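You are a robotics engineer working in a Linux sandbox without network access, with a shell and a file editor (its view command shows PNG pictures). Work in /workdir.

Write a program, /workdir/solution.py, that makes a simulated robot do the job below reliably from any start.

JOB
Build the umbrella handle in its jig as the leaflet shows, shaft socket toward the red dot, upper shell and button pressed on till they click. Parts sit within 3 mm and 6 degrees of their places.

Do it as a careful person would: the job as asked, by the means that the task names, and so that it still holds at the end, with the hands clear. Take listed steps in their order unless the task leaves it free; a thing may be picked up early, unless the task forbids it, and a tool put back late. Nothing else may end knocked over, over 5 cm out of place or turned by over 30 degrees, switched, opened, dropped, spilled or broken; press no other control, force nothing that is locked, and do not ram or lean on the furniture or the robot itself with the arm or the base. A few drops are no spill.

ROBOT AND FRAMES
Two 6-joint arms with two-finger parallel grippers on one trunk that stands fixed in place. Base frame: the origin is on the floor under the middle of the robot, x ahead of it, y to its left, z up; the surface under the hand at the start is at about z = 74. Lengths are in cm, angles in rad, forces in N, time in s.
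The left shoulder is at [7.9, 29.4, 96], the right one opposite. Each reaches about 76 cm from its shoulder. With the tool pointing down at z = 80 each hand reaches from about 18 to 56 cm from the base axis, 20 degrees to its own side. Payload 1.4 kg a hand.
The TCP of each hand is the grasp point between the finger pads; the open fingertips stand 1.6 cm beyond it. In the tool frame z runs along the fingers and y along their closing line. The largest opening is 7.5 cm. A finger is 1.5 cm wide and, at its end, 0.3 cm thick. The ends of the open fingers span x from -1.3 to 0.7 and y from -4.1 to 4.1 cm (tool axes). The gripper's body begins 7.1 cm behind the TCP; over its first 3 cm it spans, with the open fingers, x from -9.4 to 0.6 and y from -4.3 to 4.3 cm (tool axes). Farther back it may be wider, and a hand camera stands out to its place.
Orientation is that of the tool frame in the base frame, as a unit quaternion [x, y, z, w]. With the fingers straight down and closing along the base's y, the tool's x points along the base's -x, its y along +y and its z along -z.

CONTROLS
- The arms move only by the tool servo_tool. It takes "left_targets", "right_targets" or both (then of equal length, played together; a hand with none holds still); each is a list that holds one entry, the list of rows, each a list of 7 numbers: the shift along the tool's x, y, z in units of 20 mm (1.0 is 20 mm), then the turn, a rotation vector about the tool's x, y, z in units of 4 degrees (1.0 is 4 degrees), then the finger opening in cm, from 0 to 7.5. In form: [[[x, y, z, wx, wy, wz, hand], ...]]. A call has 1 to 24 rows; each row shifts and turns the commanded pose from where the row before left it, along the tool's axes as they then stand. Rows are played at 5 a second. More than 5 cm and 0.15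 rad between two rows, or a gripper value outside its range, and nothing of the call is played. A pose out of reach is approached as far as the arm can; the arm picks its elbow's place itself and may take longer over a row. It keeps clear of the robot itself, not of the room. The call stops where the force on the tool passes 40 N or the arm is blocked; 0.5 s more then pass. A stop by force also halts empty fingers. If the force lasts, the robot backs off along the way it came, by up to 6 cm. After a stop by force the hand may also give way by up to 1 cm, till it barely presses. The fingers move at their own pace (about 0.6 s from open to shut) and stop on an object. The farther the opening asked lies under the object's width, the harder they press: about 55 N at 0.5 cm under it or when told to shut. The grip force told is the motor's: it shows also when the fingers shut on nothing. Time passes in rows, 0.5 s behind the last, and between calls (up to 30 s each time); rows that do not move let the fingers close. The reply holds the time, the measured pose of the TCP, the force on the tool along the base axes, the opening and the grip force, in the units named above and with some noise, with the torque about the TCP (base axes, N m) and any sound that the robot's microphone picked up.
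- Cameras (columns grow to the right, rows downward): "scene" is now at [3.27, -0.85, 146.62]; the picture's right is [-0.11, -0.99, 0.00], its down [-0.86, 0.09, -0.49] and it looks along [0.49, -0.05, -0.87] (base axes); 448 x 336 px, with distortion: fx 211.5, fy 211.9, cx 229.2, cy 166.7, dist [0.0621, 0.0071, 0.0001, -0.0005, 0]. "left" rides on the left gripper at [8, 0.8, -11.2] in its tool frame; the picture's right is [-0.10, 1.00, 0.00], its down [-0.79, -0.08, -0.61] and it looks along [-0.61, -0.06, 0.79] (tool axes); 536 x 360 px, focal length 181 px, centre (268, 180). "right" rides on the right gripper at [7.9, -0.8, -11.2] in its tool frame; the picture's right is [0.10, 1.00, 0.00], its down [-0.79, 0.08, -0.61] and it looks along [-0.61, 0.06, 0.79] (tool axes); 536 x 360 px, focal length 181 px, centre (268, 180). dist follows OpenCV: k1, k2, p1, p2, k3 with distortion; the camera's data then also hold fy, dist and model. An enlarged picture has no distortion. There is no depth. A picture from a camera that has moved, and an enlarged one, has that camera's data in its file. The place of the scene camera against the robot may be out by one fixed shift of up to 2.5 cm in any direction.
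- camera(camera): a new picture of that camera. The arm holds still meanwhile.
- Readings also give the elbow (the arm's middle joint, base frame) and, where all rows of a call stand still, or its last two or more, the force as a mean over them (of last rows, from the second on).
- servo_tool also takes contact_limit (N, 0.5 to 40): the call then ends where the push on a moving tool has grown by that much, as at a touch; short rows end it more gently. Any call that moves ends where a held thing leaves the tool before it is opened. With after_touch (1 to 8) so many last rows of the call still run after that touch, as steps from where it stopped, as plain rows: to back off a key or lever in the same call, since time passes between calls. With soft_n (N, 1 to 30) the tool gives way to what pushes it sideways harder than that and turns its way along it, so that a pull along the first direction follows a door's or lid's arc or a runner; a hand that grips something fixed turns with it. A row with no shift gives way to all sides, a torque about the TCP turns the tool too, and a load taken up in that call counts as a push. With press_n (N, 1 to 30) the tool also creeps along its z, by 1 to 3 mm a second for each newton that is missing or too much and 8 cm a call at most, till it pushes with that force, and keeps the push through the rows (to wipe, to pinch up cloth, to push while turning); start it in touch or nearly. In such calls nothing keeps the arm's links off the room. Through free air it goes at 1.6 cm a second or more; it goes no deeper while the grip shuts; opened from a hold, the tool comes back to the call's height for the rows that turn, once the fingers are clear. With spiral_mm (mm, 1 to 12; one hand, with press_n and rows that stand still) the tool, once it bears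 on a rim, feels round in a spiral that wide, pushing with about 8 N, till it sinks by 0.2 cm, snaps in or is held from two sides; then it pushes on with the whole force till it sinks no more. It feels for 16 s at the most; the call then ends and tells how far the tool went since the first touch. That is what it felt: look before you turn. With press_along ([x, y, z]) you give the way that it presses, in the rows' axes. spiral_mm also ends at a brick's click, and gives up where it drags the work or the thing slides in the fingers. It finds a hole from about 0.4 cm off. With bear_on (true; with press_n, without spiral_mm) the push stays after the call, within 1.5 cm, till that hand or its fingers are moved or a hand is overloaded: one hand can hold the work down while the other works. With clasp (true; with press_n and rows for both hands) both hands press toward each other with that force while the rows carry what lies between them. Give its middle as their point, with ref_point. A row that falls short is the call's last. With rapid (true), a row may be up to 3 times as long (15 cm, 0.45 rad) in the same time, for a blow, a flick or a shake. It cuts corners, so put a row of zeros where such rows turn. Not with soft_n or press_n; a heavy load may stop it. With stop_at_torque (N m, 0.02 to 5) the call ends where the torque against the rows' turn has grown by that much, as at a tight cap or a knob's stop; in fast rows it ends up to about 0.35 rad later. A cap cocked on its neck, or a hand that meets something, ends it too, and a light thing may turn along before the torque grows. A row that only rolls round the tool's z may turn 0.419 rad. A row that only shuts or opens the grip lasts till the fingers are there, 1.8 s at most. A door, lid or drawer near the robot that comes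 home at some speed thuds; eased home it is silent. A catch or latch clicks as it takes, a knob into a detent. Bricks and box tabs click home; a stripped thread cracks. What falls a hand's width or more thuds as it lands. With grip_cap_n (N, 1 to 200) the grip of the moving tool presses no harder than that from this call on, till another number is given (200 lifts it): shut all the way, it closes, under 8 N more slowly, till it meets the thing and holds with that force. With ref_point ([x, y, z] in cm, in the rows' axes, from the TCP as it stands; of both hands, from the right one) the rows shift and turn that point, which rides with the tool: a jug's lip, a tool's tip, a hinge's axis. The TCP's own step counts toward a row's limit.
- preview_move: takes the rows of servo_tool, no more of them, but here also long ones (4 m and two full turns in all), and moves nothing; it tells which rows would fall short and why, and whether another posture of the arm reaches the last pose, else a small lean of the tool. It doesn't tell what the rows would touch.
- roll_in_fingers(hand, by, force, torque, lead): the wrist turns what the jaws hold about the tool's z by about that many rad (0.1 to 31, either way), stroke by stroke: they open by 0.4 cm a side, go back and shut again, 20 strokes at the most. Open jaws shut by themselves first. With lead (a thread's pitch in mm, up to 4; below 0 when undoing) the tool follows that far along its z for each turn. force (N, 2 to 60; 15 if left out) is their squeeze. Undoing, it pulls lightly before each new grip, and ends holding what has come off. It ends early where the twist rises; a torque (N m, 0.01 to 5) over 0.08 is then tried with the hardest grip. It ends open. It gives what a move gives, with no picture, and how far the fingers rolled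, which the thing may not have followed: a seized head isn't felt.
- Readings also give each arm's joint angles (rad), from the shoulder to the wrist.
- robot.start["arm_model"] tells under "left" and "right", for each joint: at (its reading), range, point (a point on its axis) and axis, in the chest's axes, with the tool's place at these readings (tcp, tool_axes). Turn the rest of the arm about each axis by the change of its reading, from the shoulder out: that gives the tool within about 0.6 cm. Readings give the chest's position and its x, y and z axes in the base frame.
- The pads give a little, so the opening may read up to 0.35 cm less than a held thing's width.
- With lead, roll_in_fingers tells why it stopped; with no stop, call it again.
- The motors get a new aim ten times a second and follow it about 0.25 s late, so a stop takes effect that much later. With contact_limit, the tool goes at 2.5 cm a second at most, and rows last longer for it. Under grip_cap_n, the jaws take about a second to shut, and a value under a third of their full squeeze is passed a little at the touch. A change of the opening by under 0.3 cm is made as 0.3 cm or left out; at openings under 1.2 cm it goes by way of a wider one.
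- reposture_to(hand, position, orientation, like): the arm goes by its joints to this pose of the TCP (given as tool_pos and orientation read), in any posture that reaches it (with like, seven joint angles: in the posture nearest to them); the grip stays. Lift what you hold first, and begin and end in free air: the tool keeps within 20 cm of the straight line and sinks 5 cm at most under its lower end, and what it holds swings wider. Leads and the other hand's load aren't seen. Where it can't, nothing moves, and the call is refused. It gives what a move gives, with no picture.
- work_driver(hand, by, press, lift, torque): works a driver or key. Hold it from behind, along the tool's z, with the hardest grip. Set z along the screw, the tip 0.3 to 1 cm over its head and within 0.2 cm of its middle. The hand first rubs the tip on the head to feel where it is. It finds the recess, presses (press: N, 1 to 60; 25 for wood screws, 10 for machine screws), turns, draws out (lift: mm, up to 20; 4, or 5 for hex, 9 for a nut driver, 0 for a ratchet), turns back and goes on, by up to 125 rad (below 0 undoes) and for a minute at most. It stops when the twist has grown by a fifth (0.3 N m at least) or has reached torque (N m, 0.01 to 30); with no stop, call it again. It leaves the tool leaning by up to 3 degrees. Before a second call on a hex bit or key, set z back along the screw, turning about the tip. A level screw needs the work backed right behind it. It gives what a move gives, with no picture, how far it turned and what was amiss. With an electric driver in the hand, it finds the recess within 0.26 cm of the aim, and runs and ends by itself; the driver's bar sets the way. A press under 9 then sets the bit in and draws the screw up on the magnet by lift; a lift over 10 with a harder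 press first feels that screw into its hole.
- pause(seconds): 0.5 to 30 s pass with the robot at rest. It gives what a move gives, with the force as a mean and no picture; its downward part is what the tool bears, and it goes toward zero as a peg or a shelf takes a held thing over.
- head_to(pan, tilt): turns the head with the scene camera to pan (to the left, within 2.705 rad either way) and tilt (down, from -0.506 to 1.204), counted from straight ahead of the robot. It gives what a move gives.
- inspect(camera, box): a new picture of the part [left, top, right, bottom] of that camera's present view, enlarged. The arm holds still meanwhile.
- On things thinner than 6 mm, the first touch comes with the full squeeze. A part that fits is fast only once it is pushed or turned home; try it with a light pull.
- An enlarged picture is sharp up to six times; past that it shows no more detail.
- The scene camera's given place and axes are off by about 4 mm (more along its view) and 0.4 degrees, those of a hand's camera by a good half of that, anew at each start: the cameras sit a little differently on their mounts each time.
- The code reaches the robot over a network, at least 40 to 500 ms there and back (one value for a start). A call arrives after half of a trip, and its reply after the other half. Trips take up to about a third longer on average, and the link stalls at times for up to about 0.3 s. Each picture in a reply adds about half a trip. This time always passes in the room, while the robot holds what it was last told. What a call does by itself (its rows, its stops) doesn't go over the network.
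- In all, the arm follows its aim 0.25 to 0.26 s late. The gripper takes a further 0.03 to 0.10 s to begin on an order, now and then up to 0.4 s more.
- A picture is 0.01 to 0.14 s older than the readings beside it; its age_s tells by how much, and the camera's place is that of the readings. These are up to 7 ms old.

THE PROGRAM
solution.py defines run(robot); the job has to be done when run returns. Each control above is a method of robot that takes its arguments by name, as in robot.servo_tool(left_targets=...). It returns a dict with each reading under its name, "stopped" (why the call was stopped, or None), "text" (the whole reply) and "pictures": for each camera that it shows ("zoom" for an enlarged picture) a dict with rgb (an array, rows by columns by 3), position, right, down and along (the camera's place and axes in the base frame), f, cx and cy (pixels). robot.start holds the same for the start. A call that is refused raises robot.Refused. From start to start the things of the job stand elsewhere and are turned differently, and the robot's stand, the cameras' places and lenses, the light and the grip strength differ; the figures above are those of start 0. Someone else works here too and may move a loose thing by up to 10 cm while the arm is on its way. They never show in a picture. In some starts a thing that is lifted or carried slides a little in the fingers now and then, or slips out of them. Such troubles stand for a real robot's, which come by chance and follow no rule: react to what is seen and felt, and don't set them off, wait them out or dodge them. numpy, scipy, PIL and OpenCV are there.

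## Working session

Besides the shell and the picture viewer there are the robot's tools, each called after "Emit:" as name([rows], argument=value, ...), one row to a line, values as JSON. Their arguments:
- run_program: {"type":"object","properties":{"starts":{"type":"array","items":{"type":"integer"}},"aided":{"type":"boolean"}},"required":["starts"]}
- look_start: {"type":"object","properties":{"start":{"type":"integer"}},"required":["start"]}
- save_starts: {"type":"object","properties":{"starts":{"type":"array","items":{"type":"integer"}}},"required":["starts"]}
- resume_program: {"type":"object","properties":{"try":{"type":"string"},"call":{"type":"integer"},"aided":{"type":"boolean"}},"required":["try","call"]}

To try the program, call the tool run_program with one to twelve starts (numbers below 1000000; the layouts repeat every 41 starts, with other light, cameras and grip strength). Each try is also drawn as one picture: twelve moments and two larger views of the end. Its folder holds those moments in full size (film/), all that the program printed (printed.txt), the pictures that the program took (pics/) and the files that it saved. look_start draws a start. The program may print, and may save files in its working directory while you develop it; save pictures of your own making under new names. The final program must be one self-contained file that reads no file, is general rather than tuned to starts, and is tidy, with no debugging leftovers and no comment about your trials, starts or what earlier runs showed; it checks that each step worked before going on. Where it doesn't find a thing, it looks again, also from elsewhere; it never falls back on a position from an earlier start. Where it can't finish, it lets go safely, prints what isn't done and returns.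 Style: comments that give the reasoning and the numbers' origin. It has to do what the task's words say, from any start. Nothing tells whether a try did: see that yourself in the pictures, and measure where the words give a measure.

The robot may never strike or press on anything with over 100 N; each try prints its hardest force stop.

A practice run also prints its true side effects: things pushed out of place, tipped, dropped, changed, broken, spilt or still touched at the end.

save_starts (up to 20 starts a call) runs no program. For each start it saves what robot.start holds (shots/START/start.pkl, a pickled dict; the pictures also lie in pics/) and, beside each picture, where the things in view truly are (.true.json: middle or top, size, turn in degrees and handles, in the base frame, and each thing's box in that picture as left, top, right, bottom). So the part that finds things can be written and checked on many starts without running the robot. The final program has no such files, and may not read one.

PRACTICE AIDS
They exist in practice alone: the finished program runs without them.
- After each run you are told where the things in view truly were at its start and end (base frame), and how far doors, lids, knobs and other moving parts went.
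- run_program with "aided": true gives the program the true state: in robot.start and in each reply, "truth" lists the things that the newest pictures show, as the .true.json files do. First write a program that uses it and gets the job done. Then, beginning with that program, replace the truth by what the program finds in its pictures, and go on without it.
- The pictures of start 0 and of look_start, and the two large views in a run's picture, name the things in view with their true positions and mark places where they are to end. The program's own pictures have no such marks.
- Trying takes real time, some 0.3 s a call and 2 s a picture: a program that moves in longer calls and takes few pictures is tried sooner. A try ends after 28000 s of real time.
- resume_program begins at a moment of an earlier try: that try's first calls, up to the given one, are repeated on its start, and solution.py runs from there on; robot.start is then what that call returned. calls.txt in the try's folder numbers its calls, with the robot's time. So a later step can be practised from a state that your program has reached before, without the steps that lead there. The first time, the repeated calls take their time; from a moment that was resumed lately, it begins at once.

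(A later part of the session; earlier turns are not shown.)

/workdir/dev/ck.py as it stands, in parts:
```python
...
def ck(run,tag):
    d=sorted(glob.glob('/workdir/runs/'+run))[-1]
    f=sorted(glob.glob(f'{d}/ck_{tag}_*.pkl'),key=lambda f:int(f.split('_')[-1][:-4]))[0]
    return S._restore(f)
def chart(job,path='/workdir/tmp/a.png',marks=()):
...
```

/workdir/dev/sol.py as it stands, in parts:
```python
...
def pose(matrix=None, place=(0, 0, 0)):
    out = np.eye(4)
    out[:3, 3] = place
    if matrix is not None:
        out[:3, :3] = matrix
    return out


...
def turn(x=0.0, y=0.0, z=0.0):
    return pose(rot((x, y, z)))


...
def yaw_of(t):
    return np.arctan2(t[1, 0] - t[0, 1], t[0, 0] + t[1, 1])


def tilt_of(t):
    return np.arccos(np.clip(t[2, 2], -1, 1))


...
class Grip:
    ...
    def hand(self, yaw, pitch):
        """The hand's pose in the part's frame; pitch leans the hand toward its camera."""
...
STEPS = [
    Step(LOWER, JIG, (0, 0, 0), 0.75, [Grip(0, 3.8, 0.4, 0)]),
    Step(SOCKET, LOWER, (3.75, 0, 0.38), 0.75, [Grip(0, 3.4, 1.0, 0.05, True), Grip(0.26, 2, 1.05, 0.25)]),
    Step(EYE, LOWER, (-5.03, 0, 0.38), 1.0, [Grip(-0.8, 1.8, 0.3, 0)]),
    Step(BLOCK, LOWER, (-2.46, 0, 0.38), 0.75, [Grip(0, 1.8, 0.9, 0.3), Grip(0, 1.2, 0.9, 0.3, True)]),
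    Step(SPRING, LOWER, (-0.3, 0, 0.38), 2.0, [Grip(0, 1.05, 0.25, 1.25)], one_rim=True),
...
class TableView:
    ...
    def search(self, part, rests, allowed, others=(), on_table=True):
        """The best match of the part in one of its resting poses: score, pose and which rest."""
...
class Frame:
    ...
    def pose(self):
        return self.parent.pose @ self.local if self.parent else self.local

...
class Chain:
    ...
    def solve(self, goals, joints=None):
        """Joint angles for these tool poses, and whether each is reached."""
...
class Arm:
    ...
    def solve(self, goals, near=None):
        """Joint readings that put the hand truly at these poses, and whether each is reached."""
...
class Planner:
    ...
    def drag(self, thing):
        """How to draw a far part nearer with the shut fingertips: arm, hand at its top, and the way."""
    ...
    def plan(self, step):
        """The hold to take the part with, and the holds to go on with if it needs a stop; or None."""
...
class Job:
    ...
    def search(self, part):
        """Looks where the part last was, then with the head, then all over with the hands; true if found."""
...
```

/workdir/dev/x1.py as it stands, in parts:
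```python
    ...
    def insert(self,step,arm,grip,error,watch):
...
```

```bash
cd /workdir; cat dev/ck.py dev/hooks.py res.sh sm.sh mk.sh; cat dev/big.py; ls runs
```

```text
import sys, os, glob, importlib.util
os.chdir('/workdir/tmp'); sys.path.insert(0,'/workdir')
import solution as S
from solution import *
import numpy as np, cv2
class Dummy:
    class Refused(Exception): pass
S._S['proxy']=Dummy()
def ck(run,tag):
    d=sorted(glob.glob('/workdir/runs/'+run))[-1]
    f=sorted(glob.glob(f'{d}/ck_{tag}_*.pkl'),key=lambda f:int(f.split('_')[-1][:-4]))[0]
    return S._restore(f)
def chart(job,path='/workdir/tmp/a.png',marks=()):
    room=job.room; view=TableView(room.overview,room.scene.pose,room.level)
    im=np.dstack([view.lay_out(room.overview.colours[...,i],0) for i in (2,1,0)]); im=np.uint8(np.clip(im*np.array([.82,1,1.05])*170,0,255))
    def outline(m,c):
        cs,_=cv2.findContours(np.uint8(m),cv2.RETR_LIST,cv2.CHAIN_APPROX_NONE); cv2.drawContours(im,cs,-1,c,1)
    outline(room.free>0,(0,255,0)); outline(room.clutter<=0,(0,0,255)); outline(room.inland>0,(255,255,0))
    for t in room.things.values():
        if t.seen: outline(TableView.distance_to(t.part,t.pose)<=0,(255,0,255))
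    im=im[::-1,::-1][:,120:680]
    return np.ascontiguousarray(im)

# ======================= DEBUG HOOKS (development only) =======================
import sys as _sys, time as _time, traceback as _tb, pickle as _pk, os as _os
np.set_printoptions(precision=3, suppress=True, linewidth=220)
_LOG = open('log.txt', 'w')
_S = dict(n=0, calls=0, clock=0.0, truth={}, reply=None, img=0)
_os.makedirs('ov', exist_ok=True)
def _log(*a):
    print(f"[{_S['calls']:4d} {_S['clock']:7.1f}]", *a, file=_LOG); _LOG.flush()
class _Proxy:
    def __init__(s, r): s._r = r; s.start = r.start; s.Refused = r.Refused
    def __getattr__(s, name):
        f = getattr(s._r, name)
        def g(**k):
            rep = f(**k); _S['calls'] += 1; _S['reply'] = rep
            _S['clock'] = rep.get('clock', _S['clock'])
            if rep.get('truth'):
                tr = rep['truth']
                _S['truth'].update(tr if isinstance(tr, dict) else {t['name']: t for t in tr})
            if name != 'inspect':
                opt = {a: b for a, b in k.items() if 'targets' not in a}
                side = 'left' if 'left_targets' in k else 'right'
                extra = [l for l in rep['text'].splitlines() if any(w in l.lower() for w in ('sound', 'click', 'thud', 'stop', 'short', 'slid', 'left the', 'heard', 'crack'))]
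                if opt or rep['stopped'] or extra or _S.get('verbose'):
                    _log('   ', name, side, opt, 'STOP' if rep['stopped'] else '', rep['stopped'] or '', extra, 'pos', rep.get(side + '_tool_pos'), 'F', rep.get(side + '_mean force', rep.get(side + '_ft_force')), 'gap', rep.get(side + '_finger_gap'), rep.get(side + '_gripper_force'))
            return rep
        return g
def _bgr(pic, g=180): return np.ascontiguousarray(np.clip(pic.colours * np.array([1.05, 1, .82]) * g, 0, 255).astype(np.uint8)[:, :, ::-1])
def _crop(pic, shape, T, T0, others=(), size=360, txt='', pad=1.35):
    c = pic.project(apply(T, shape.middle)); r = pad * shape.radius * pic.f / T[2, 3] + 6; s = size / (2 * r)
    A = np.array([[s, 0, size / 2 - s * c[0]], [0, s, size / 2 - s * c[1]]]); im = cv2.warpAffine(_bgr(pic), A, (size, size), flags=cv2.INTER_CUBIC)
    e = Edges(pic, shape, T, others)
    for (u, v), o in zip(e.pixels * s + A[:, 2], e.outline): cv2.circle(im, (int(round(u)), int(round(v))), 1 if size > 500 else 0, (0, 255, 0) if o else (255, 0, 255), -1)
    for i, t in enumerate(txt.split('\n')): cv2.putText(im, t, (2, 12 + 14 * i), 0, 0.42, (0, 255, 255), 1)
    return im
def _truth(part):
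    for n, t in _S['truth'].items():
        if part.name in n: return t
def _terr(thing):
    t = _truth(thing.part)
    if not t: return ''
    c = apply(thing.pose, thing.part.corners); m = (c.min(0) + c.max(0)) / 2
    return f"est-true {m - t['centre']}"
_search_near = search_near
def search_near(picture, part, expected, covariance, slack, others=()):
    fit = _search_near(picture, part, expected, covariance, slack, others); _S['fit'] = (fit, expected, covariance + slack, others); return fit
_observe = Room.observe
def _obs(self, camera, picture, thing, *a, **k):
    _S['fit'] = None
    good = _observe(self, camera, picture, thing, *a, **k)
    if _S['fit'] is None:
        _log('observe', camera.name, thing.part.name, 'no picture'); return good
    fit, exp, cov, others = _S['fit']; off = between(exp, fit.pose); _S['img'] += 1
    m = off @ np.linalg.solve(cov, off)
    _log(f"#{_S['img']:03d} {camera.name:5s} {thing.part.name:12s} {'ok ' if good else 'BAD'} sup {fit.support:.2f} col {fit.colour:.2f} share {fit.share:.2f} chi {m:5.1f} d {fit.pose[2,3]:.0f} off {off[:3]} {np.degrees(off[3:]).round(1)}", _terr(thing) if _S.get('terr') else '')
    name = f"ov/{_S['img']:03d}"
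    cv2.imwrite(name + '.jpg', _crop(picture, thing.part, fit.pose, exp, others, txt=f"#{_S['img']} {camera.name} {thing.part.name} {'ok' if good else 'BAD'}\nsup {fit.support:.2f} col {fit.colour:.2f} chi {m:.0f}"), [1, 92])
    names = {id(v): k for k, v in globals().items() if isinstance(v, Shape)}; names.update({id(v): k for k, v in FINGERS.items()})
    _pk.dump(dict(col=np.float16(picture.colours), f=picture.f, c=picture.centre, part=names[id(thing.part)], exp=exp, cov=cov, fit=fit.pose, cam=camera.pose, camname=camera.name, good=good,
                  others=[(names[id(s)], w) for s, w in others], truth=dict(_S['truth'])), open(name + '.pkl', 'wb'))
    return good
Room.observe = _obs
_watch = Job.watch
def _wt(self, arm, step):
    r = _watch(self, arm, step); T = inverse(self.room.seat_of(step)) @ self.things[step.part].pose
    _log('   watch rel', T[:3, 3], np.degrees(rot_vector(T[:3, :3])).round(1)); return r
Job.watch = _wt
def _wrap(cls, name, show=lambda *a, **k: ''):
    f = getattr(cls, name, None)
    if f is None: return
    def g(*a, **k):
        _log('>>', name, show(*a, **k)); t0 = _time.process_time()
        try: r = f(*a, **k)
        except Trouble as e:
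            _log('<< TROUBLE in', name, e); raise
        except Lost: raise
        except Exception:
            if name == 'build': _log(_tb.format_exc())
            raise
        if isinstance(r, (bool, np.bool_)): _log('<<', name, r)
        return r
    setattr(cls, name, g)
def _desc(*a, **k):
    out = []
    for x in a[1:]:
        if isinstance(x, Step): out.append(x.part.name)
        elif isinstance(x, Part): out.append(x.name)
        elif isinstance(x, Thing): out.append(x.part.name)
        elif isinstance(x, Arm): out.append(x.side)
        elif isinstance(x, Camera): out.append(x.name)
        elif isinstance(x, Hold): out.append(f'{x.arm.side} w{x.width} {"grip" if x.grip else "LOOSE"} pitch {np.degrees(np.arctan2(-x.hand[2,0],-x.hand[2,2])):.0f} cost {x.cost:.1f}')
        elif isinstance(x, np.ndarray) and x.shape == (4, 4): out.append(str(x[:3, 3].round(1)))
    return ' '.join(out)
for _c, _ns in ((Room, 'calibrate travel find find_on_jig take_overview is_reversed'), (Planner, 'plan'), (Job, ' '.join(n for n in vars(Job) if not n.startswith('_') and not n.startswith('rate') and n not in ('seat_of', 'steer', 'watch', 'sweep', 'press', 'seating', 'check_hold', 'misfit', 'sight', 'lower', 'advance', 'settle', 'has_clicked') and callable(getattr(Job, n))))):
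    for _n in _ns.split(): _wrap(_c, _n, _desc)
_misfit = Job.misfit
def _mf(self, step):
    r = _misfit(self, step); T = inverse(self.room.seat_of(step)) @ self.things[step.part].pose
    _log('   misfit', step.part.name, round(r, 2), T[:3, 3], np.degrees(rot_vector(T[:3, :3])).round(1)); return r
Job.misfit = _mf
_lower = Job.lower
def _lw(self, *a, **k):
    r = _lower(self, *a, **k); _log('<< lower', round(r, 2)); return r
Job.lower = _lw
_sweep = Job.sweep
def _sw(arm, sight):
    z = arm.reading[2, 3]; r = _sweep(arm, sight); _log('   sweep', r, round(arm.reading[2, 3] - z, 2)); return r
Job.sweep = staticmethod(_sw)
_glide = Arm.glide
def _gl(self, aim, *a, **k):
    r = _glide(self, aim, *a, **k); rep = _S['reply']
    d = (self.reading - self.aim)[:3, 3]; job = _S.get('job'); rel = ''
    if self.held and job:
        st = [s for s in STEPS if s.part is self.held.part][0]; T = inverse(job.room.seat_of(st)) @ self.held.pose
        if np.linalg.norm(T[:3, 3]) < 6: rel = f'rel {T[:3,3]} {np.degrees(rot_vector(T[:3,:3])).round(1)}'
    _log(' gl', self.side[0], self.pose[:3, 3].round(2), 'r-a', d.round(2), 'dq', np.int32((self.joints - self.chain.solve(self.aim[None], self.joints)[0][0]) * 1e3), 'F', rep.get(self.side + '_mean force'), 'gap', self.gap, rel)
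    return r
Arm.glide = _gl
_grip = Arm.grip
def _gr(self, opening, **k):
    a = self.reading; r = _grip(self, opening, **k); _log(' grip', round(opening, 2), 'gap', self.gap, 'moved', (self.reading - a)[:3, 3]); return r
Arm.grip = _gr
_fit_part = fit_part
def fit_part(*a, **k):
    f = _fit_part(*a, **k)
    if _sys._getframe(1).f_code.co_name == '<genexpr>' and _sys._getframe(2).f_code.co_name == 'is_reversed': _log('   way', a[1].name, round(f.support, 2))
    return f
_init = Job.__init__
def _ini(self, *a): _init(self, *a); _S['job'] = self
Job.__init__ = _ini
def _named():
    d = {k: v for k, v in globals().items() if isinstance(v, (Shape, type)) and not k.startswith('_') and k != 'Rotation'}
    d.update({f'F{k}': v for k, v in FINGERS.items()}); d.update({f'S{i}': v for i, v in enumerate(STEPS)})
    d.update({f'G{i}_{j}': g for i, v in enumerate(STEPS) for j, g in enumerate(v.grips)})
    d['robot'] = _S['proxy']; return d
def _checkpoint(job, tag):
    ids = {id(v): k for k, v in _named().items()}
    class P(_pk.Pickler):
        def persistent_id(s, o): return ids.get(id(o))
    if job.room.overview is not None: job.room.overview.cache = {}
    with open(f"ck_{tag}_{_S['calls']}.pkl", 'wb') as f: P(f).dump((job, _S['calls'], _S['img']))
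    _log('CHECKPOINT', tag, _S['calls'])
def _restore(path):
    d = _named()
    class U(_pk.Unpickler):
        def persistent_load(s, k): return d[k]
    job, _S["calls"], _S["img"] = U(open(path, "rb")).load(); _S["job"] = job; job.planner.mishaps = []
    job.views = []
    for a in job.arms: a.chain.low[2] = 0.3; a.aim_known = getattr(a, "aim_known", True); a.snapped = False
    return job
_install = Job.install
def _inst(self, step):
    _checkpoint(self, STEPS.index(step)); return _install(self, step)
Job.install = _inst
_run = run
def run(robot):
    t0 = _time.time()
    _S['proxy'] = _Proxy(robot)
    try: globals().get('_custom', _run)(_S['proxy'])
    except Exception as e:
        _log(_tb.format_exc()); print('EXC', repr(e)[:200])
    print('calls', _S['calls'], 'clock', round(_S['clock']), 'real', round(_time.time() - t0), 'cpu', round(_time.process_time()))
#!/bin/sh
# res.sh NSTEPS run:step ... : dev build that resumes from checkpoints; prints the calls to resume at
cd /workdir; n=$1; shift; R=""
for a in "$@"; do run=${a%%:*}; k=${a##*:}; f=$(ls runs/$run/ck_${k}_*.pkl | sort -t_ -k4 -n | head -1); c=${f##*_}; c=${c%.pkl}; R="$R('$run',$k,$c),"; echo "$run call $c"; done
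(cat dev/x5.py; echo "RES=[$R]; NSTEPS=$n"; [ -f dev/xx.py ] && cat dev/xx.py) > tmp/xr.py; ./mk.sh tmp/xr.py
#!/bin/sh
# sm.sh RUN : one line per notable event
for d in /workdir/runs/$1*; do echo "== $(basename $d)"; grep -E 'TROUBLE in (pick|place|set_down|check_seat|search|push_home|draw_near|review|survey|travel)|>> (set_down|draw_near|push_home|search)|<< lower [^0]|<< lower 0\.[1-9]|sweep|check_seat False|STOP|thud|CHECKPOINT|snap' $d/log.txt | sed -E 's/^\[ *([0-9]+) +([0-9]+)\.[0-9]\] */\1 /; s/CHECKPOINT ([0-9]+) .*/|\1|/; s/<< |>> |TROUBLE in //g; s/servo_tool (l|r)[a-z]* \{\} +\[.heard: ([a-z]+).*F \[[^,]*,[^,]*, ([-0-9]+).*/\2@\3N/' | cut -c1-110 | tr '\n' ';' | sed -E 's/;([0-9]+) \|/\n\1 |/g'; echo; done
#!/bin/sh
# dev build: solution.py = program + hooks + optional extra
cd /workdir; ./build.sh && cat dev/sol.py dev/hooks.py $1 > solution.py && python -c "import solution"
from t import *
import sol
def shape(n): return FINGERS[n] if isinstance(n,int) else getattr(sol,n)
def load(run,i):
    run=sorted(glob.glob('/workdir/runs/'+run+'*'))[0]
    D=pickle.load(open(f'{run}/ov/{i:03d}.pkl','rb')); D['pic']=Picture(np.float32(D['col']),D['f'],D['c'])
    D['shape']=shape(D['part']); D['oth']=[(shape(n),w) for n,w in D['others']]; return D
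def draw(D,s=1.5,T=None,allb=True,gain=180,gamma=1):
    im=bgr(D['pic'],gain)
    if gamma!=1: im=np.uint8(255*(im/255)**gamma)
    im=cv2.resize(im,None,fx=s,fy=s,interpolation=cv2.INTER_CUBIC)
    bodies=[(D['shape'],D['fit'] if T is None else T)]+D['oth']
    for k,(sh,w) in enumerate(bodies if allb else bodies[:1]):
        e=Edges(D['pic'],sh,w,[b for b in bodies if b[1] is not w])
        for (u,v) in (e.pixels+0.5)*s-0.5: cv2.circle(im,(int(round(u)),int(round(v))),1 if k==0 else 0,(0,255,0) if k==0 else (0,0,255),-1)
    return im
if __name__=='__main__':
    ims=[draw(load(sys.argv[1],int(i)),float(sys.argv[4]) if len(sys.argv)>4 else 1.5) for i in sys.argv[2].split(',')]
    if os.path.exists('/workdir/tmp/a.png'): os.remove('/workdir/tmp/a.png')
    mont(ims,'/workdir/tmp/a.png',int(sys.argv[3]) if len(sys.argv)>3 else 2)
003_start0
004_start0
005_start0
006_start0
006_start41
007_start0
007_start19
009_start1
010_start14
010_start17
010_start21
010_start32
010_start37
010_start38
010_start4
010_start6
010_start9
011_start6
012_start6
013_start38
013_start6
014_start38
014_start6
015_start6
016_start6
017_start38
017_start6
018_start38
018_start6
019_start0
019_start21
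019_start38
019_start6
020_start0
020_start6
021_start0
021_start6
022_start0
022_start6
023_start6
024_start6
025_start6
026_start0
026_start6
027_start0
027_start1
027_start2
027_start3
027_start4
027_start5
027_start7
027_start8
028_start1
028_start10
028_start11
028_start12
028_start17
028_start2
028_start3
028_start37
028_start7
028_start9
029_start1
029_start2
029_start20
029_start22
029_start25
029_start28
029_start32
029_start34
029_start37
029_start38
029_start39
029_start5
030_start34
031_start37
032_start34
032_start41
032_start48
032_start52
032_start57
032_start58
032_start61
032_start66
032_start71
032_start78
033_start78
034_start66
035_start78
036_start44
036_start45
036_start47
036_start49
036_start50
036_start51
036_start53
036_start54
036_start55
036_start56
037_start45
038_start54
039_start42
039_start43
039_start46
039_start59
039_start60
039_start62
039_start63
039_start64
039_start65
039_start67
040_start43
041_start64
041_start68
041_start69
041_start70
041_start72
041_start73
041_start74
041_start75
041_start76
041_start79
```

```bash
cd /workdir; cat dev/x5.py; ./sm.sh 041_start76; ./sm.sh 041_start74; ls runs/041_start76 runs/041_start74; cat > tmp/c1.py <<'E'
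import sys; sys.path.insert(0,'/workdir/dev')
from ck import *
job=ck('041_start76',4)
im=chart(job); os.path.exists('a.png') and os.remove('a.png'); cv2.imwrite('a.png',cv2.resize(im,None,fx=1.8,fy=1.8))
for t in job.things.values(): print(t.part.name,t.seen,t.pose[:3,3].round(1),np.degrees(yaw_of(t.pose)).round())
E
python tmp/c1.py
```

```text
import glob as _g
def _custom(robot):
    # resume from the checkpoint whose clock matches: RES maps clock -> (run, step)
    for run, k, call in RES:
        t = [l for l in open(_g.glob(f'/workdir/runs/{run}')[0] + '/calls.txt') if l.startswith(f'{call} ')]
        job = _restore(_g.glob(f'/workdir/runs/{run}/ck_{k}_{call}.pkl')[0])
        if all(np.linalg.norm(a.reading[:3, 3] - robot.start[a.side + '_tool_pos']) < 0.5 for a in job.arms if a.side + '_tool_pos' in robot.start) and abs(float(t[0].split()[1]) - robot.start.get('clock', float(t[0].split()[1]))) < 5: break
    else: raise SystemExit('no checkpoint')
    print('resumed', run, k, call)
    try:
        for step in STEPS[k:k + NSTEPS]:
            job.shaken |= step.part is UPPER and step is not STEPS[k]
            job.install(step)
    except (Trouble, Lost) as e: print('Giving up', e)
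    job.finish(); print('done', [s.part.name for s in STEPS if s in job.done])
== 041_start76
54 |0|;72 set_down lower shell left;133 lower 0.49;135 sweep False 0.03
140 |1|;145 pick the shaft socket is not where it was;150 search shaft socket
188 |2|
235 |3|
275 |4|;275 draw_near spring left [66.   3.7 76.5];318 pick the fingers did not close on the spring;340 pick the fingers did not close on the spring;364 pick the fingers did not close on the spring;370 draw_near spring left [63.1  6.  76.4];397 search spring;428 pick the spring is not where it was;434 search spring;440 search spring;458 servo_tool left {} STOP stopped in row 23 (left hand): the arm was blocked; the commanded pose is now the ;458 travel the left arm was stopped: stopped in row 23 (left hand): the arm was blocked; the commanded pose is;458 search the left arm was stopped: stopped in row 23 (left hand): the arm was blocked; the commanded pose is;463 search spring;486 search spring;494 pick the spring is not where it was;500 search spring;508 pick the spring is not where it was;514 search spring;543 pick the spring is not where it was;548 search spring;577 pick the spring is not where it was;583 search spring;609 pick the spring is not where it was;615 search spring;650 pick the spring is not where it was;
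== 041_start74
51 |0|;94 lower 0.85;96 sweep False 0.03
101 |1|
141 |2|;164 servo_tool left {} STOP stopped in row 6 (left hand): the held thing left the tool; the commanded pose is ;164 place the left arm was stopped: stopped in row 6 (left hand): the held thing left the tool; the commanded ;171 search strap eye;212 pick the strap eye is not where it was;217 search strap eye;278 pick the strap eye is not where it was;284 search strap eye;328 pick the strap eye is not where it was;333 search strap eye;365 search strap eye;376 pick the strap eye is not where it was;382 search strap eye;392 pick the strap eye is not where it was;399 search strap eye;437 pick the strap eye is not where it was;454 search strap eye;484 travel the left arm fell short;484 search the left arm fell short;489 search strap eye;525 pick the strap eye is not where it was;531 search strap eye;559 search strap eye;591 pick the strap eye is not where it was;597 search strap eye;634 pick the strap eye is not where it was;639 search strap eye;657 check_seat False;657 search strap eye;665 pick the strap eye is not where it was;
runs/041_start74:
calls.txt
ck_0_51.pkl
ck_1_101.pkl
ck_2_141.pkl
film
film.png
log.txt
ov
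pics
printed.txt
solution.py

runs/041_start76:
calls.txt
ck_0_54.pkl
ck_1_140.pkl
ck_2_188.pkl
ck_3_235.pkl
ck_4_275.pkl
film
film.png
log.txt
ov
pics
printed.txt
solution.py
jig True [54.5  7.9 75.1] -44.0
leaflet True [64.9 16.3 74. ] -48.0
lower shell True [54.5  7.9 75.1] -45.0
shaft socket True [57.2  5.3 75.6] -45.0
strap eye True [51.  11.5 75.5] -45.0
lock block True [52.6  9.7 75.5] -44.0
spring True [65.5  3.9 74.1] -2.0
catch True [52.6 19.1 74.1] -79.0
upper shell True [ 62.5 -13.8  74.1] -133.0
button True [46.  -0.1 74.1] 5.0
```

View /workdir/tmp/a.png

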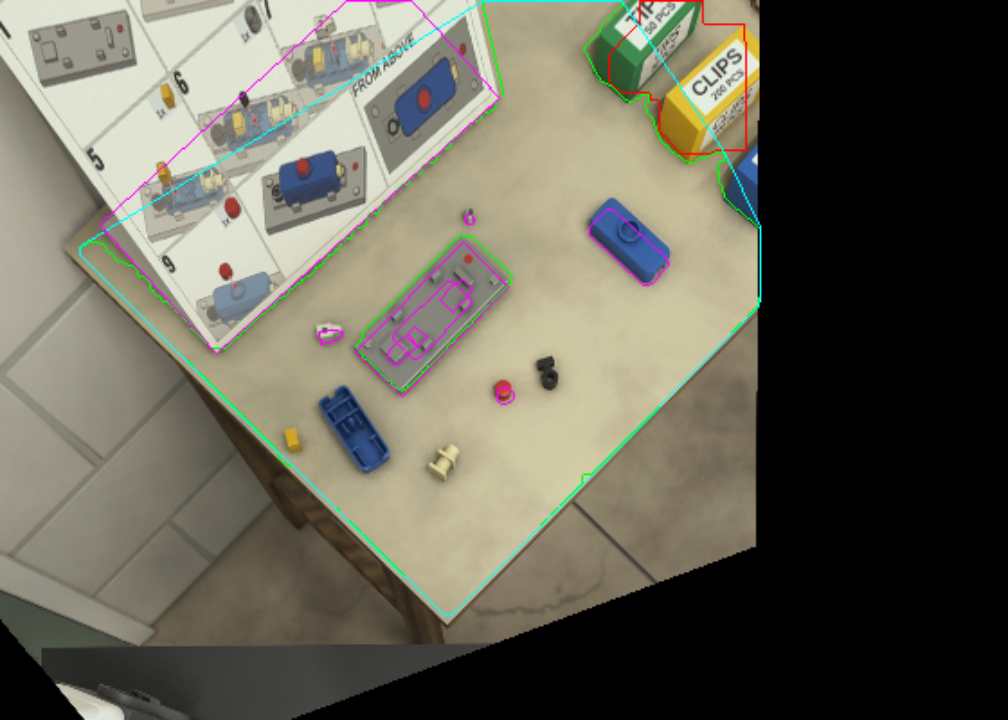

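```bash
cd /workdir; cat > tmp/c1.py <<'E'
import sys; sys.path.insert(0,'/workdir/dev')
from ck import *
job=ck('041_start76',4)
step=STEPS[4]; t=job.things[step.part]
hold,onward=job.planner.plan(step)
print(hold and (hold.cost,hold.arm.side,hold.grip,np.degrees(tilt_of(hold.hand@turn(x=np.pi))),hold.arm.solve((t.pose@hold.hand)[None])[0]),onward)
d=job.planner.drag(t); print(d[0].side,d[1],d[2])
for a in job.arms: print(np.linalg.norm(t.pose[:2,3]-a.chain.foot))
E
python tmp/c1.py; grep -n "draw_near" runs/0{32,33,34,35,36,39,41}*/log.txt | cut -c1-150; sed -n '/CHECKPOINT 4/,/>> pick/p' runs/041_start76/log.txt | cut -c1-200
```

```text
(np.float64(7.151729311096621), 'left', None, np.float64(48.1091885710608), array([[ 0.337,  1.315,  0.76 ,  0.325,  1.086, -0.549]])) [<solution.Hold object at 0x7f945b2e2cd0>, <solution.Hold object at 0x7f945af65a50>, <solution.Hold object at 0x7f945af661d0>]
left [[ 0.087  0.797  0.598 65.976]
 [ 0.836  0.268 -0.479  3.693]
 [-0.542  0.542 -0.643 76.54 ]
 [ 0.     0.     0.     1.   ]] [-5.06   4.837  0.   ]
65.01453716734069
68.4872019101982
runs/032_start78/log.txt:149:[ 110   252.1] >> draw_near shaft socket right [74.1 -8.4 77.1]
runs/032_start78/log.txt:220:[ 168   364.1] >> draw_near shaft socket right [ 69.3 -10.2  77.3]
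runs/032_start78/log.txt:254:[ 184   407.8] >> draw_near shaft socket right [68.8 -9.8 77.3]
runs/032_start78/log.txt:289:[ 201   456.5] >> draw_near shaft socket right [68.8 -9.9 77.3]
runs/032_start78/log.txt:338:[ 237   544.6] >> draw_near shaft socket right [68.6 -9.7 77.3]
runs/032_start78/log.txt:377:[ 258   615.7] >> draw_near shaft socket right [68.7 -9.8 77.3]
runs/032_start78/log.txt:426:[ 294   705.6] >> draw_near shaft socket right [68.5 -9.7 77.3]
runs/032_start78/log.txt:496:[ 342   870.5] >> draw_near shaft socket right [ 68.7 -10.5  77.3]
runs/032_start78/log.txt:533:[ 361   934.0] >> draw_near shaft socket right [68.8 -9.8 77.3]
runs/032_start78/log.txt:602:[ 407  1079.1] >> draw_near shaft socket right [ 68.4 -10.1  77.3]
runs/032_start78/log.txt:669:[ 446  1161.5] >> draw_near shaft socket right [ 66.5 -11.   77.4]
runs/032_start78/log.txt:722:[ 475  1220.2] >> draw_near shaft socket right [ 66.5 -11.   77.4]
runs/035_start78/log.txt:39:[ 139   382.8] >> draw_near shaft socket right [74.3 -8.6 77.2]
runs/036_start45/log.txt:480:[ 342   637.0] >> draw_near spring right [ 75.5 -16.4  76. ]
runs/036_start51/log.txt:211:[ 151   342.5] >> draw_near strap eye left [63.3 10.2 76.7]
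runs/039_start46/log.txt:418:[ 262   461.8] >> draw_near lock block left [64.1  0.8 77.2]
runs/039_start59/log.txt:445:[ 283   468.7] >> draw_near catch right [73.6 -8.7 76.1]
runs/039_start60/log.txt:643:[ 387   581.3] >> draw_near upper shell right [ 61.9 -17.9  77.5]
runs/039_start67/log.txt:339:[ 215   311.0] >> draw_near lock block right [65.  -9.9 77.2]
runs/041_start76/log.txt:421:[ 275   474.2] >> draw_near spring left [66.   3.7 76.5]
runs/041_start76/log.txt:546:[ 370   626.1] >> draw_near spring left [63.1  6.  76.4]
[ 275   474.2] CHECKPOINT 4 275
[ 275   474.2] >> install spring
[ 275   474.2] >> plan spring
[ 275   474.2] >> draw_near spring left [66.   3.7 76.5]
[ 275   474.2] >> travel left [66.   3.7 79.5]
[ 277   486.1]  grip 3.0 gap 3.01 moved [-0.01 -0.06  0.08]
[ 278   486.1] #122 left  spring       ok  sup 0.78 col 0.82 share 1.00 chi   0.0 d 14 off [-0.124  0.265  0.191] [ 0.  -0.   0.9] 
[ 279   488.5]     servo_tool left {'grip_cap_n': 40}   [] pos [66.34, 2.08, 80.68] F [0.01, -0.05, -0.02] gap 0.0 40.1
[ 279   488.5]  grip 0 gap 0.0 moved [ 0.15 -0.01  0.05]
[ 280   490.7]  gl l [65.95  3.72 77.21] r-a [-0.01  0.02 -0.32] dq [ 0  7 -4  0  0 -6] F [-2.85, 1.58, 1.05] gap 0.0 
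[ 281   490.7] #123 left  spring       ok  sup 0.74 col 0.86 share 1.00 chi   0.1 d 14 off [-0.022  0.016 -0.041] [-0.   0.   0.5] 
[ 282   492.2]  gl l [66.18  3.57 77.29] r-a [ 0.2  -0.12 -0.06] dq [  0  10 -16   3   0  -4] F [-1.6, 0.72, 0.55] gap 0.0 
[ 283   492.2] #124 left  spring       ok  sup 0.71 col 0.82 share 1.00 chi   0.9 d 14 off [-0.058  0.061  0.137] [-0.1 -0.1  0.4] 
[ 284   493.6]  gl l [66.16  3.63 77.11] r-a [ 0.31 -0.17  0.05] dq [  0  12 -21   3  -2  -8] F [0.24, -0.09, 0.67] gap 0.0 
[ 285   493.6] #125 left  spring       ok  sup 0.68 col 0.80 share 1.00 chi   0.3 d 14 off [-0.045  0.064 -0.035] [ 0.1  0.  -0.1] 
[ 286   495.1]  gl l [66.02  3.79 76.92] r-a [ 0.3  -0.06  0.01] dq [  0  12 -25  12   3  -4] F [1.95, -0.38, -0.17] gap 0.0 
[ 287   495.1] #126 left  spring       ok  sup 0.75 col 0.84 share 1.00 chi   1.2 d 14 off [-0.011 -0.153 -0.005] [-0.  -0.   0.2] 
[ 288   496.6]  gl l [66.    3.8  76.88] r-a [ 0.32 -0.02 -0.  ] dq [  0  13 -28  16   3  -5] F [1.37, -0.31, -0.09] gap 0.0 
[ 289   496.6] #127 left  spring       ok  sup 0.70 col 0.86 share 1.00 chi   0.2 d 14 off [ 0.056 -0.208 -0.087] [ 0.  -0.  -0.2] 
[ 290   498.1]  gl l [65.93  3.65 76.83] r-a [ 0.29 -0.11 -0.05] dq [  1  15 -30  17   6  -2] F [1.19, -0.13, 0.23] gap 0.0 
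[ 291   498.1] #128 left  spring       ok  sup 0.73 col 0.80 share 1.00 chi   0.1 d 14 off [-0.001 -0.047 -0.042] [0.  0.  0.3] 
[ 292   499.6]  gl l [65.72  3.82 76.31] r-a [ 0.09  0.04 -0.38] dq [  0  12 -10   1   4  -4] F [0.27, 0.2, 0.29] gap 0.0 
[ 293   500.7]  gl l [65.79  3.8  76.23] r-a [ 0.04  0.11 -0.23] dq [ 0  5 -1 -3  4 -3] F [-3.74, 1.69, 1.4] gap 0.0 
[ 294   501.9]  gl l [65.84  3.73 76.08] r-a [ 0.01  0.1  -0.16] dq [ 0  2  3 -6  4 -2] F [-3.58, 1.8, 1.23] gap 0.0 
[ 295   503.1]  gl l [66.03  3.7  75.83] r-a [ 0.15  0.1  -0.11] dq [-1  5 -3 -5  4 -4] F [-2.62, 1.66, 0.73] gap 0.0 
[ 295   503.1] << lower 0.0
[ 297   509.7]  gl l [61.06  7.93 75.62] r-a [ 0.38 -0.32 -0.16] dq [  5  17 -20  -6   9   0] F [1.29, -1.22, -0.44] gap 0.0 
[ 298   510.5]  gl l [61.49  7.63 76.09] r-a [ 0.24 -0.22  0.09] dq [ 1  6 -9 -5  0  0] F None gap 0.0 
[ 299   512.9]  gl l [61.34  7.78 78.04] r-a [ 0.1  -0.06 -0.95] dq [  0  27 -13  -6   0   0] F [-0.29, 0.19, -1.0] gap 0.0 
[ 300   515.0]  grip 4.0 gap 4.03 moved [ 0.22 -0.1   0.14]
[ 301   515.0] #129 left  spring       ok  sup 0.86 col 0.67 share 1.00 chi   9.5 d 16 off [ 1.94  -1.913  0.237] [-0.3 -0.6  0.8] 
[ 301   515.0] >> plan spring
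[ 301   515.0] >> pick spring left w1.05 grip pitch 35 cost 4.5
```

```bash
cd /workdir; for d in runs/02[789]* runs/032* runs/036* runs/039* runs/041*; do n=$(grep -c "STOP.*left the tool" $d/log.txt); [ $n -gt 0 ] && { echo "== $d $(tail -2 $d/printed.txt | head -1 | cut -c1-60)"; grep -B3 "STOP.*left the tool" $d/log.txt | grep -E "STOP|>> (travel|place)" | sed -E 's/the commanded pose.*pos /pos /' | cut -c1-200; }; done; ls -d runs/02[789]* runs/032* runs/036* runs/039* runs/041* | wc -l
```

```text
== runs/029_start20 The handle is built.
[ 329   726.9] >> place lock block left
[ 329   726.9] >> travel left [51.2  8.7 80.5]
[ 331   737.6]     servo_tool left {} STOP stopped in row 6 (left hand): the held thing left the tool; pos [42.59, 3.21, 81.1] F [-1.4, 0.3, -0.6] gap 0.81 0.1
[ 574  1305.6] >> place upper shell left
[ 574  1305.6] >> travel left [53.3  7.6 80.9]
[ 575  1309.8]     servo_tool left {} STOP stopped in row 8 (left hand): the held thing left the tool; pos [44.52, -0.08, 83.35] F [-1.7, 0.5, -0.5] gap 2.79 0.0
== runs/032_start41 The handle is built.
[ 474   717.1] >> place button left
[ 474   717.1] >> travel left [53.4  7.  82.1]
[ 475   723.1]     servo_tool left {} STOP stopped in row 24 (left hand): the held thing left the tool; pos [37.48, 3.44, 79.7] F [2.1, -0.7, -1.2] gap 0.84 0.1
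== runs/032_start61 The handle is built.
[ 272   388.2] >> place lock block left
[ 272   388.2] >> travel left [51.5  9.2 80.5]
[ 274   396.4]     servo_tool left {} STOP stopped in row 5 (left hand): the held thing left the tool; pos [42.33, 2.67, 81.02] F [-0.9, 1.6, 0.5] gap 0.76 0.0
== runs/041_start74 Not in place: strap eye, lock block, spring, catch, upper sh
[ 164   348.9]     servo_tool left {} STOP stopped in row 6 (left hand): the held thing left the tool; pos [39.99, 13.84, 79.39] F [-0.06, 0.03, 0.67] gap 0.99 0.0
70
```

```bash
cd /workdir; sed -n '/STOP.*left the tool/,$p' runs/041_start74/log.txt | grep -v " gl \| grip \|take_over" | cut -c1-170 | head -120
```

```text
[ 164   348.9]     servo_tool left {} STOP stopped in row 6 (left hand): the held thing left the tool; the commanded pose is now the measured one ['stopped in row 6 (left
[ 164   348.9] << TROUBLE in place the left arm was stopped: stopped in row 6 (left hand): the held thing left the tool; the commanded pose is now the measured one
[ 164   348.9] >> recover strap eye
[ 167   354.1] >> recheck_arms 
[ 167   354.1] >> misses_jig left
[ 167   354.1] >> travel left [39.   5.4 87.4]
[ 168   355.4]     reposture_to right {'hand': 'left', 'position': [40.14058487591935, 13.744040110579455, 82.27000000000001], 'like': [0.52, 0.812, 0.0, 1.374, 1.08, 1.6
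[ 171   361.7] #068 left  jig          ok  sup 0.93 col 0.80 share 0.75 chi   2.9 d 22 off [ 0.18  -0.059  0.235] [-0.  -0.5  0.2] 
[ 171   361.7] << misses_jig False
[ 171   361.7] >> search strap eye
[ 171   361.7] >> scan strap eye
[ 171   361.7] >> travel left [44.1 17.2 85.7]
[ 174   370.9] >> find left strap eye
[ 174   370.9] << find False
[ 175   370.9] #069 left  jig          ok  sup 0.79 col 0.62 share 0.69 chi   2.3 d 24 off [-0.231  0.043 -0.154] [-0.1  0.2 -0. ] 
[ 176   370.9] >> find_on_jig left strap eye
[ 176   370.9] #070 left  strap eye    BAD sup 0.49 col 0.39 share 0.25 chi   0.9 d 27 off [-0.093 -0.084  0.283] [-0.1  2.2  2.4] 
[ 176   370.9] << find_on_jig False
[ 176   370.9] << scan False
[ 191   403.4] >> find scene strap eye
[ 191   403.4] << find False
[ 191   403.4] >> scan strap eye
[ 191   403.4] >> travel right [42.8  4.4 82.9]
[ 195   424.4] >> find right strap eye
[ 195   424.4] << find False
[ 196   424.4] #071 right jig          BAD sup 0.60 col 0.58 share 0.93 chi  10.1 d 21 off [0.242 0.62  1.08 ] [1.5 0.  0.3] 
[ 196   424.4] << scan False
[ 196   424.4] >> scan strap eye
[ 196   424.4] >> travel right [40.3  3.7 85.2]
[ 199   438.2] >> find right strap eye
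[ 199   438.2] << find True
[ 199   438.2] << scan True
[ 199   438.2] << search True
[ 199   438.2] >> review 
[ 199   438.2] >> travel right [45.7  5.  81.9]
[ 201   451.5] >> check_seat lower shell right
[ 202   451.5] #072 right jig          ok  sup 0.80 col 0.86 share 0.76 chi  10.0 d 16 off [0.343 0.486 1.105] [1.4 0.1 0. ] 
[ 203   451.5] #073 right jig          ok  sup 0.75 col 0.89 share 0.41 chi   0.5 d 16 off [ 0.013 -0.006  0.014] [0.1 0.1 0.1] 
[ 203   451.5]    watch rel [-0.009 -0.01   0.038] [ 0.1 -0.3  0.1]
[ 203   451.5] #074 right lower shell  ok  sup 0.79 col 0.76 share 0.86 chi   3.9 d 16 off [ 0.086 -0.052  0.178] [-0.6  1.9  1.6] 
[ 203   451.5]    misfit lower shell 0.53 [ 0.083 -0.046  0.16 ] [-0.6  1.8  1.5]
[ 203   451.5] << check_seat True
[ 203   451.5]    misfit strap eye 49.26 [ -3.458 -11.809  -1.953] [ 0.4 -1.9  9. ]
[ 203   451.5] >> plan strap eye
[ 206   465.9] >> travel left [28.   8.3 80. ]
[ 211   481.3] #075 left  strap eye    BAD sup 0.20 col 0.10 share 0.94 chi  13.9 d 20 off [0.903 1.038 0.187] [ 0.1 -0.5 -1.5] 
[ 212   481.3] #076 left  strap eye    BAD sup 0.24 col 0.08 share 0.90 chi  11.7 d 20 off [1.723 0.232 0.416] [ 0.5  0.2 -0.4] 
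[ 212   481.3] << TROUBLE in pick the strap eye is not where it was
[ 212   481.3] >> recover strap eye
[ 214   485.6] >> recheck_arms 
[ 214   485.6] >> misses_jig left
[ 214   485.6] >> travel left [33.1 11.8 84.7]
[ 217   493.7] #077 left  jig          ok  sup 0.84 col 0.81 share 0.88 chi   2.8 d 22 off [ 0.055 -0.008  0.228] [-0.1 -0.1  0.3] 
[ 217   493.7] << misses_jig False
[ 217   493.7] >> search strap eye
[ 217   493.7] >> scan strap eye
[ 217   493.7] >> travel left [35.2 14.  83.6]
[ 221   510.3] >> find left strap eye
[ 221   510.3] << find False
[ 221   510.3] << scan False
[ 235   523.1] >> find scene strap eye
[ 235   523.1] << find False
[ 235   523.1] >> scan strap eye
[ 235   523.1] >> travel right [27.  -2.1 82.9]
[ 239   546.7] >> find right strap eye
[ 239   546.7] << find False
[ 239   546.7] << scan False
[ 239   546.7] >> scan strap eye
[ 239   546.7] >> travel right [32.9 14.  82.3]
[ 242   562.0] >> find right strap eye
[ 242   562.0] << find False
[ 243   562.0] #078 right jig          BAD sup 0.51 col 0.29 share 0.63 chi   5.8 d 20 off [0.472 0.142 0.334] [-0.1 -0.4 -0.1] 
[ 243   562.0] << scan False
[ 243   562.0] >> scan strap eye
[ 243   562.0] >> travel right [44.5  5.  86.2]
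[ 246   576.9] >> find right strap eye
[ 246   576.9] << find False
[ 247   576.9] #079 right jig          ok  sup 0.86 col 0.87 share 0.73 chi   3.3 d 19 off [-0.225  0.212  0.461] [0.5 0.1 0.4] 
[ 248   576.9] >> find_on_jig right strap eye
[ 248   576.9] #080 right strap eye    BAD sup 0.57 col 0.95 share 0.47 chi   1.5 d 16 off [ 0.123  0.051 -0.123] [ 4.1 -3.   4. ] 
[ 248   576.9] << find_on_jig False
[ 248   576.9] << scan False
[ 248   576.9] >> scan strap eye
[ 248   576.9] >> travel right [22.1  9.4 86.7]
[ 252   611.1] >> find right strap eye
[ 252   611.1] << find False
[ 252   611.1] << scan False
[ 252   611.1] >> scan strap eye
[ 252   611.1] >> travel right [27.9 -3.7 82.9]
[ 255   623.1] >> find right strap eye
[ 255   623.1] << find False
[ 255   623.1] << scan False
[ 255   623.1] >> scan strap eye
[ 255   623.1] >> travel right [37.8  8.7 85.8]
[ 258   635.7] >> find right strap eye
[ 258   635.7] << find False
[ 259   635.7] #081 right jig          ok  sup 0.70 col 0.76 share 0.56 chi   4.6 d 20 off [-0.179 -0.259 -0.391] [-0.7 -0.1  0.6] 
[ 260   635.7] >> find_on_jig right strap eye
[ 260   635.7] << find_on_jig False
[ 260   635.7] << scan False
[ 260   635.7] >> scan strap eye
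[ 263   674.4] >> travel left [25.9 16.5 84.8]
[ 267   686.5] >> find left strap eye
[ 267   686.5] << find False
[ 267   686.5] << scan False
[ 267   686.5] >> scan strap eye
[ 267   686.5] >> travel left [32.7 -5.4 82.9]
[ 270   699.8] >> find left strap eye
[ 270   699.8] << find False
[ 270   699.8] << scan False
[ 270   699.8] >> scan strap eye
[ 270   699.8] >> travel left [31.2 33.  83.6]
[ 273   711.9] >> find left strap eye
[ 273   711.9] << find True
[ 273   711.9] << scan True
[ 273   711.9] << search True
[ 273   711.9]    misfit strap eye 82.93 [-18.434  -8.671  -1.436] [ 62.1 -82.5 -81.5]
[ 273   711.9] >> plan strap eye
[ 273   711.9] >> pick strap eye left w3.15 LOOSE pitch -95 cost 27.1
[ 273   711.9] >> travel left [21.  21.2 80.3]
```

```bash
cd /workdir; cat > tmp/st.py <<'E'
import glob,re,collections,numpy as np
rows=[]
for d in glob.glob('runs/03[69]*')+glob.glob('runs/041*'):
    ctx=''
    for l in open(d+'/log.txt'):
        m=re.search(r'>> (pick|place|check_seat|set_down|draw_near|push_home|misses_jig|scan)',l)
        if m: ctx=m.group(1)
        m=re.search(r'#(\d+) (\w+) +(.{12}) (ok |BAD) sup ([\d.]+) col ([\d.]+) share ([\d.]+)',l)
        if m: rows.append((d,ctx,m.group(3).strip(),m.group(4)=='ok ',*map(float,m.groups()[4:]),m.group(1)))
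g=collections.defaultdict(list)
for r in rows:
    if r[3]: g[r[2],r[1]].append(r[4:7])
for k in sorted(g):
    a=np.array(g[k])
    if len(a)>15: print(f'{k[0]:13s}{k[1]:11s} n {len(a):4d} sup p2/10/50',np.percentile(a[:,0],[2,10,50]).round(2),'col',np.percentile(a[:,1],[2,10,50]).round(2),'share',np.percentile(a[:,2],[2,10,50]).round(2))
E
python tmp/st.py
```

```text
button       check_seat  n   27 sup p2/10/50 [0.83 0.86 0.92] col [0.76 0.81 0.93] share [0.66 0.67 0.7 ]
button       pick        n  170 sup p2/10/50 [0.76 0.84 0.91] col [0.33 0.51 0.73] share [0.62 0.66 1.  ]
button       place       n  298 sup p2/10/50 [0.78 0.86 0.93] col [0.23 0.4  0.63] share [0.39 0.44 0.62]
catch        check_seat  n   54 sup p2/10/50 [0.95 0.97 0.99] col [0.62 0.68 0.74] share [0.71 0.79 0.86]
catch        pick        n  279 sup p2/10/50 [0.8  0.85 0.92] col [0.13 0.2  0.56] share [0.72 0.78 1.  ]
catch        place       n  296 sup p2/10/50 [0.77 0.84 0.93] col [0.13 0.16 0.24] share [0.66 0.7  0.74]
catch        set_down    n   32 sup p2/10/50 [0.81 0.86 0.92] col [0.14 0.23 0.6 ] share [0.65 0.74 0.95]
jig                      n   99 sup p2/10/50 [0.8  0.87 0.95] col [0.28 0.69 0.85] share [0.82 0.86 0.98]
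jig          check_seat  n  451 sup p2/10/50 [0.74 0.84 0.94] col [0.6  0.69 0.78] share [0.34 0.4  0.65]
jig          misses_jig  n   90 sup p2/10/50 [0.69 0.85 0.95] col [0.6  0.67 0.84] share [0.63 0.72 0.88]
jig          place       n  753 sup p2/10/50 [0.8  0.89 0.95] col [0.56 0.62 0.71] share [0.21 0.23 0.27]
jig          push_home   n   76 sup p2/10/50 [0.76 0.78 0.94] col [0.67 0.68 0.72] share [0.55 0.55 0.68]
jig          scan        n   42 sup p2/10/50 [0.65 0.74 0.89] col [0.25 0.29 0.76] share [0.35 0.53 0.74]
leaflet                  n   30 sup p2/10/50 [0.86 1.   1.  ] col [0.42 0.84 1.  ] share [0.46 0.48 0.64]
lock block   check_seat  n   55 sup p2/10/50 [0.83 0.85 0.96] col [0.7  0.74 0.84] share [0.58 0.6  0.72]
lock block   draw_near   n   24 sup p2/10/50 [0.85 0.85 0.87] col [0.76 0.79 0.87] share [0.98 1.   1.  ]
lock block   pick        n  186 sup p2/10/50 [0.78 0.84 0.96] col [0.31 0.48 0.77] share [0.51 0.62 1.  ]
lock block   place       n  305 sup p2/10/50 [0.82 0.89 0.99] col [0.14 0.28 0.74] share [0.33 0.44 0.58]
lower shell  check_seat  n  324 sup p2/10/50 [0.57 0.74 0.86] col [0.27 0.59 0.82] share [0.04 0.63 0.7 ]
lower shell  pick        n  234 sup p2/10/50 [0.8  0.83 0.88] col [0.44 0.51 0.66] share [0.93 0.94 1.  ]
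lower shell  place       n 1990 sup p2/10/50 [0.65 0.75 0.86] col [0.3  0.41 0.68] share [0.08 0.19 0.66]
lower shell  set_down    n   22 sup p2/10/50 [0.76 0.82 0.88] col [0.5  0.51 0.58] share [0.94 0.94 0.98]
shaft socket check_seat  n   56 sup p2/10/50 [0.9  0.92 0.96] col [0.41 0.48 0.6 ] share [0.8  0.82 0.85]
shaft socket pick        n  213 sup p2/10/50 [0.82 0.87 0.93] col [0.33 0.43 0.83] share [0.83 0.85 1.  ]
shaft socket place       n  309 sup p2/10/50 [0.83 0.88 0.96] col [0.23 0.37 0.49] share [0.66 0.78 0.85]
spring       check_seat  n   27 sup p2/10/50 [0.76 0.78 0.87] col [0.2  0.25 0.38] share [0.31 0.41 0.66]
spring       draw_near   n   29 sup p2/10/50 [0.69 0.73 0.79] col [0.54 0.62 0.8 ] share [0.73 0.74 1.  ]
spring       pick        n  186 sup p2/10/50 [0.7  0.75 0.83] col [0.03 0.58 0.74] share [0.24 0.73 1.  ]
spring       place       n  366 sup p2/10/50 [0.71 0.75 0.84] col [0.4  0.47 0.69] share [0.59 0.68 0.74]
strap eye    check_seat  n   55 sup p2/10/50 [0.73 0.81 0.92] col [0.59 0.67 0.8 ] share [0.47 0.72 0.85]
strap eye    pick        n  230 sup p2/10/50 [0.75 0.8  0.88] col [0.47 0.55 0.76] share [0.68 0.72 1.  ]
strap eye    place       n  326 sup p2/10/50 [0.75 0.83 0.89] col [0.39 0.45 0.67] share [0.59 0.65 0.68]
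strap eye    set_down    n   22 sup p2/10/50 [0.82 0.85 0.91] col [0.52 0.56 0.69] share [0.66 0.82 0.94]
upper shell  check_seat  n   53 sup p2/10/50 [0.57 0.65 0.85] col [0.63 0.64 0.72] share [0.68 0.79 0.88]
upper shell  pick        n  250 sup p2/10/50 [0.72 0.79 0.89] col [0.39 0.46 0.55] share [0.85 0.89 1.  ]
upper shell  place       n  527 sup p2/10/50 [0.7  0.76 0.88] col [0.51 0.59 0.69] share [0.52 0.7  0.84]
upper shell  set_down    n   34 sup p2/10/50 [0.77 0.83 0.92] col [0.45 0.46 0.62] share [0.86 0.88 0.98]
```

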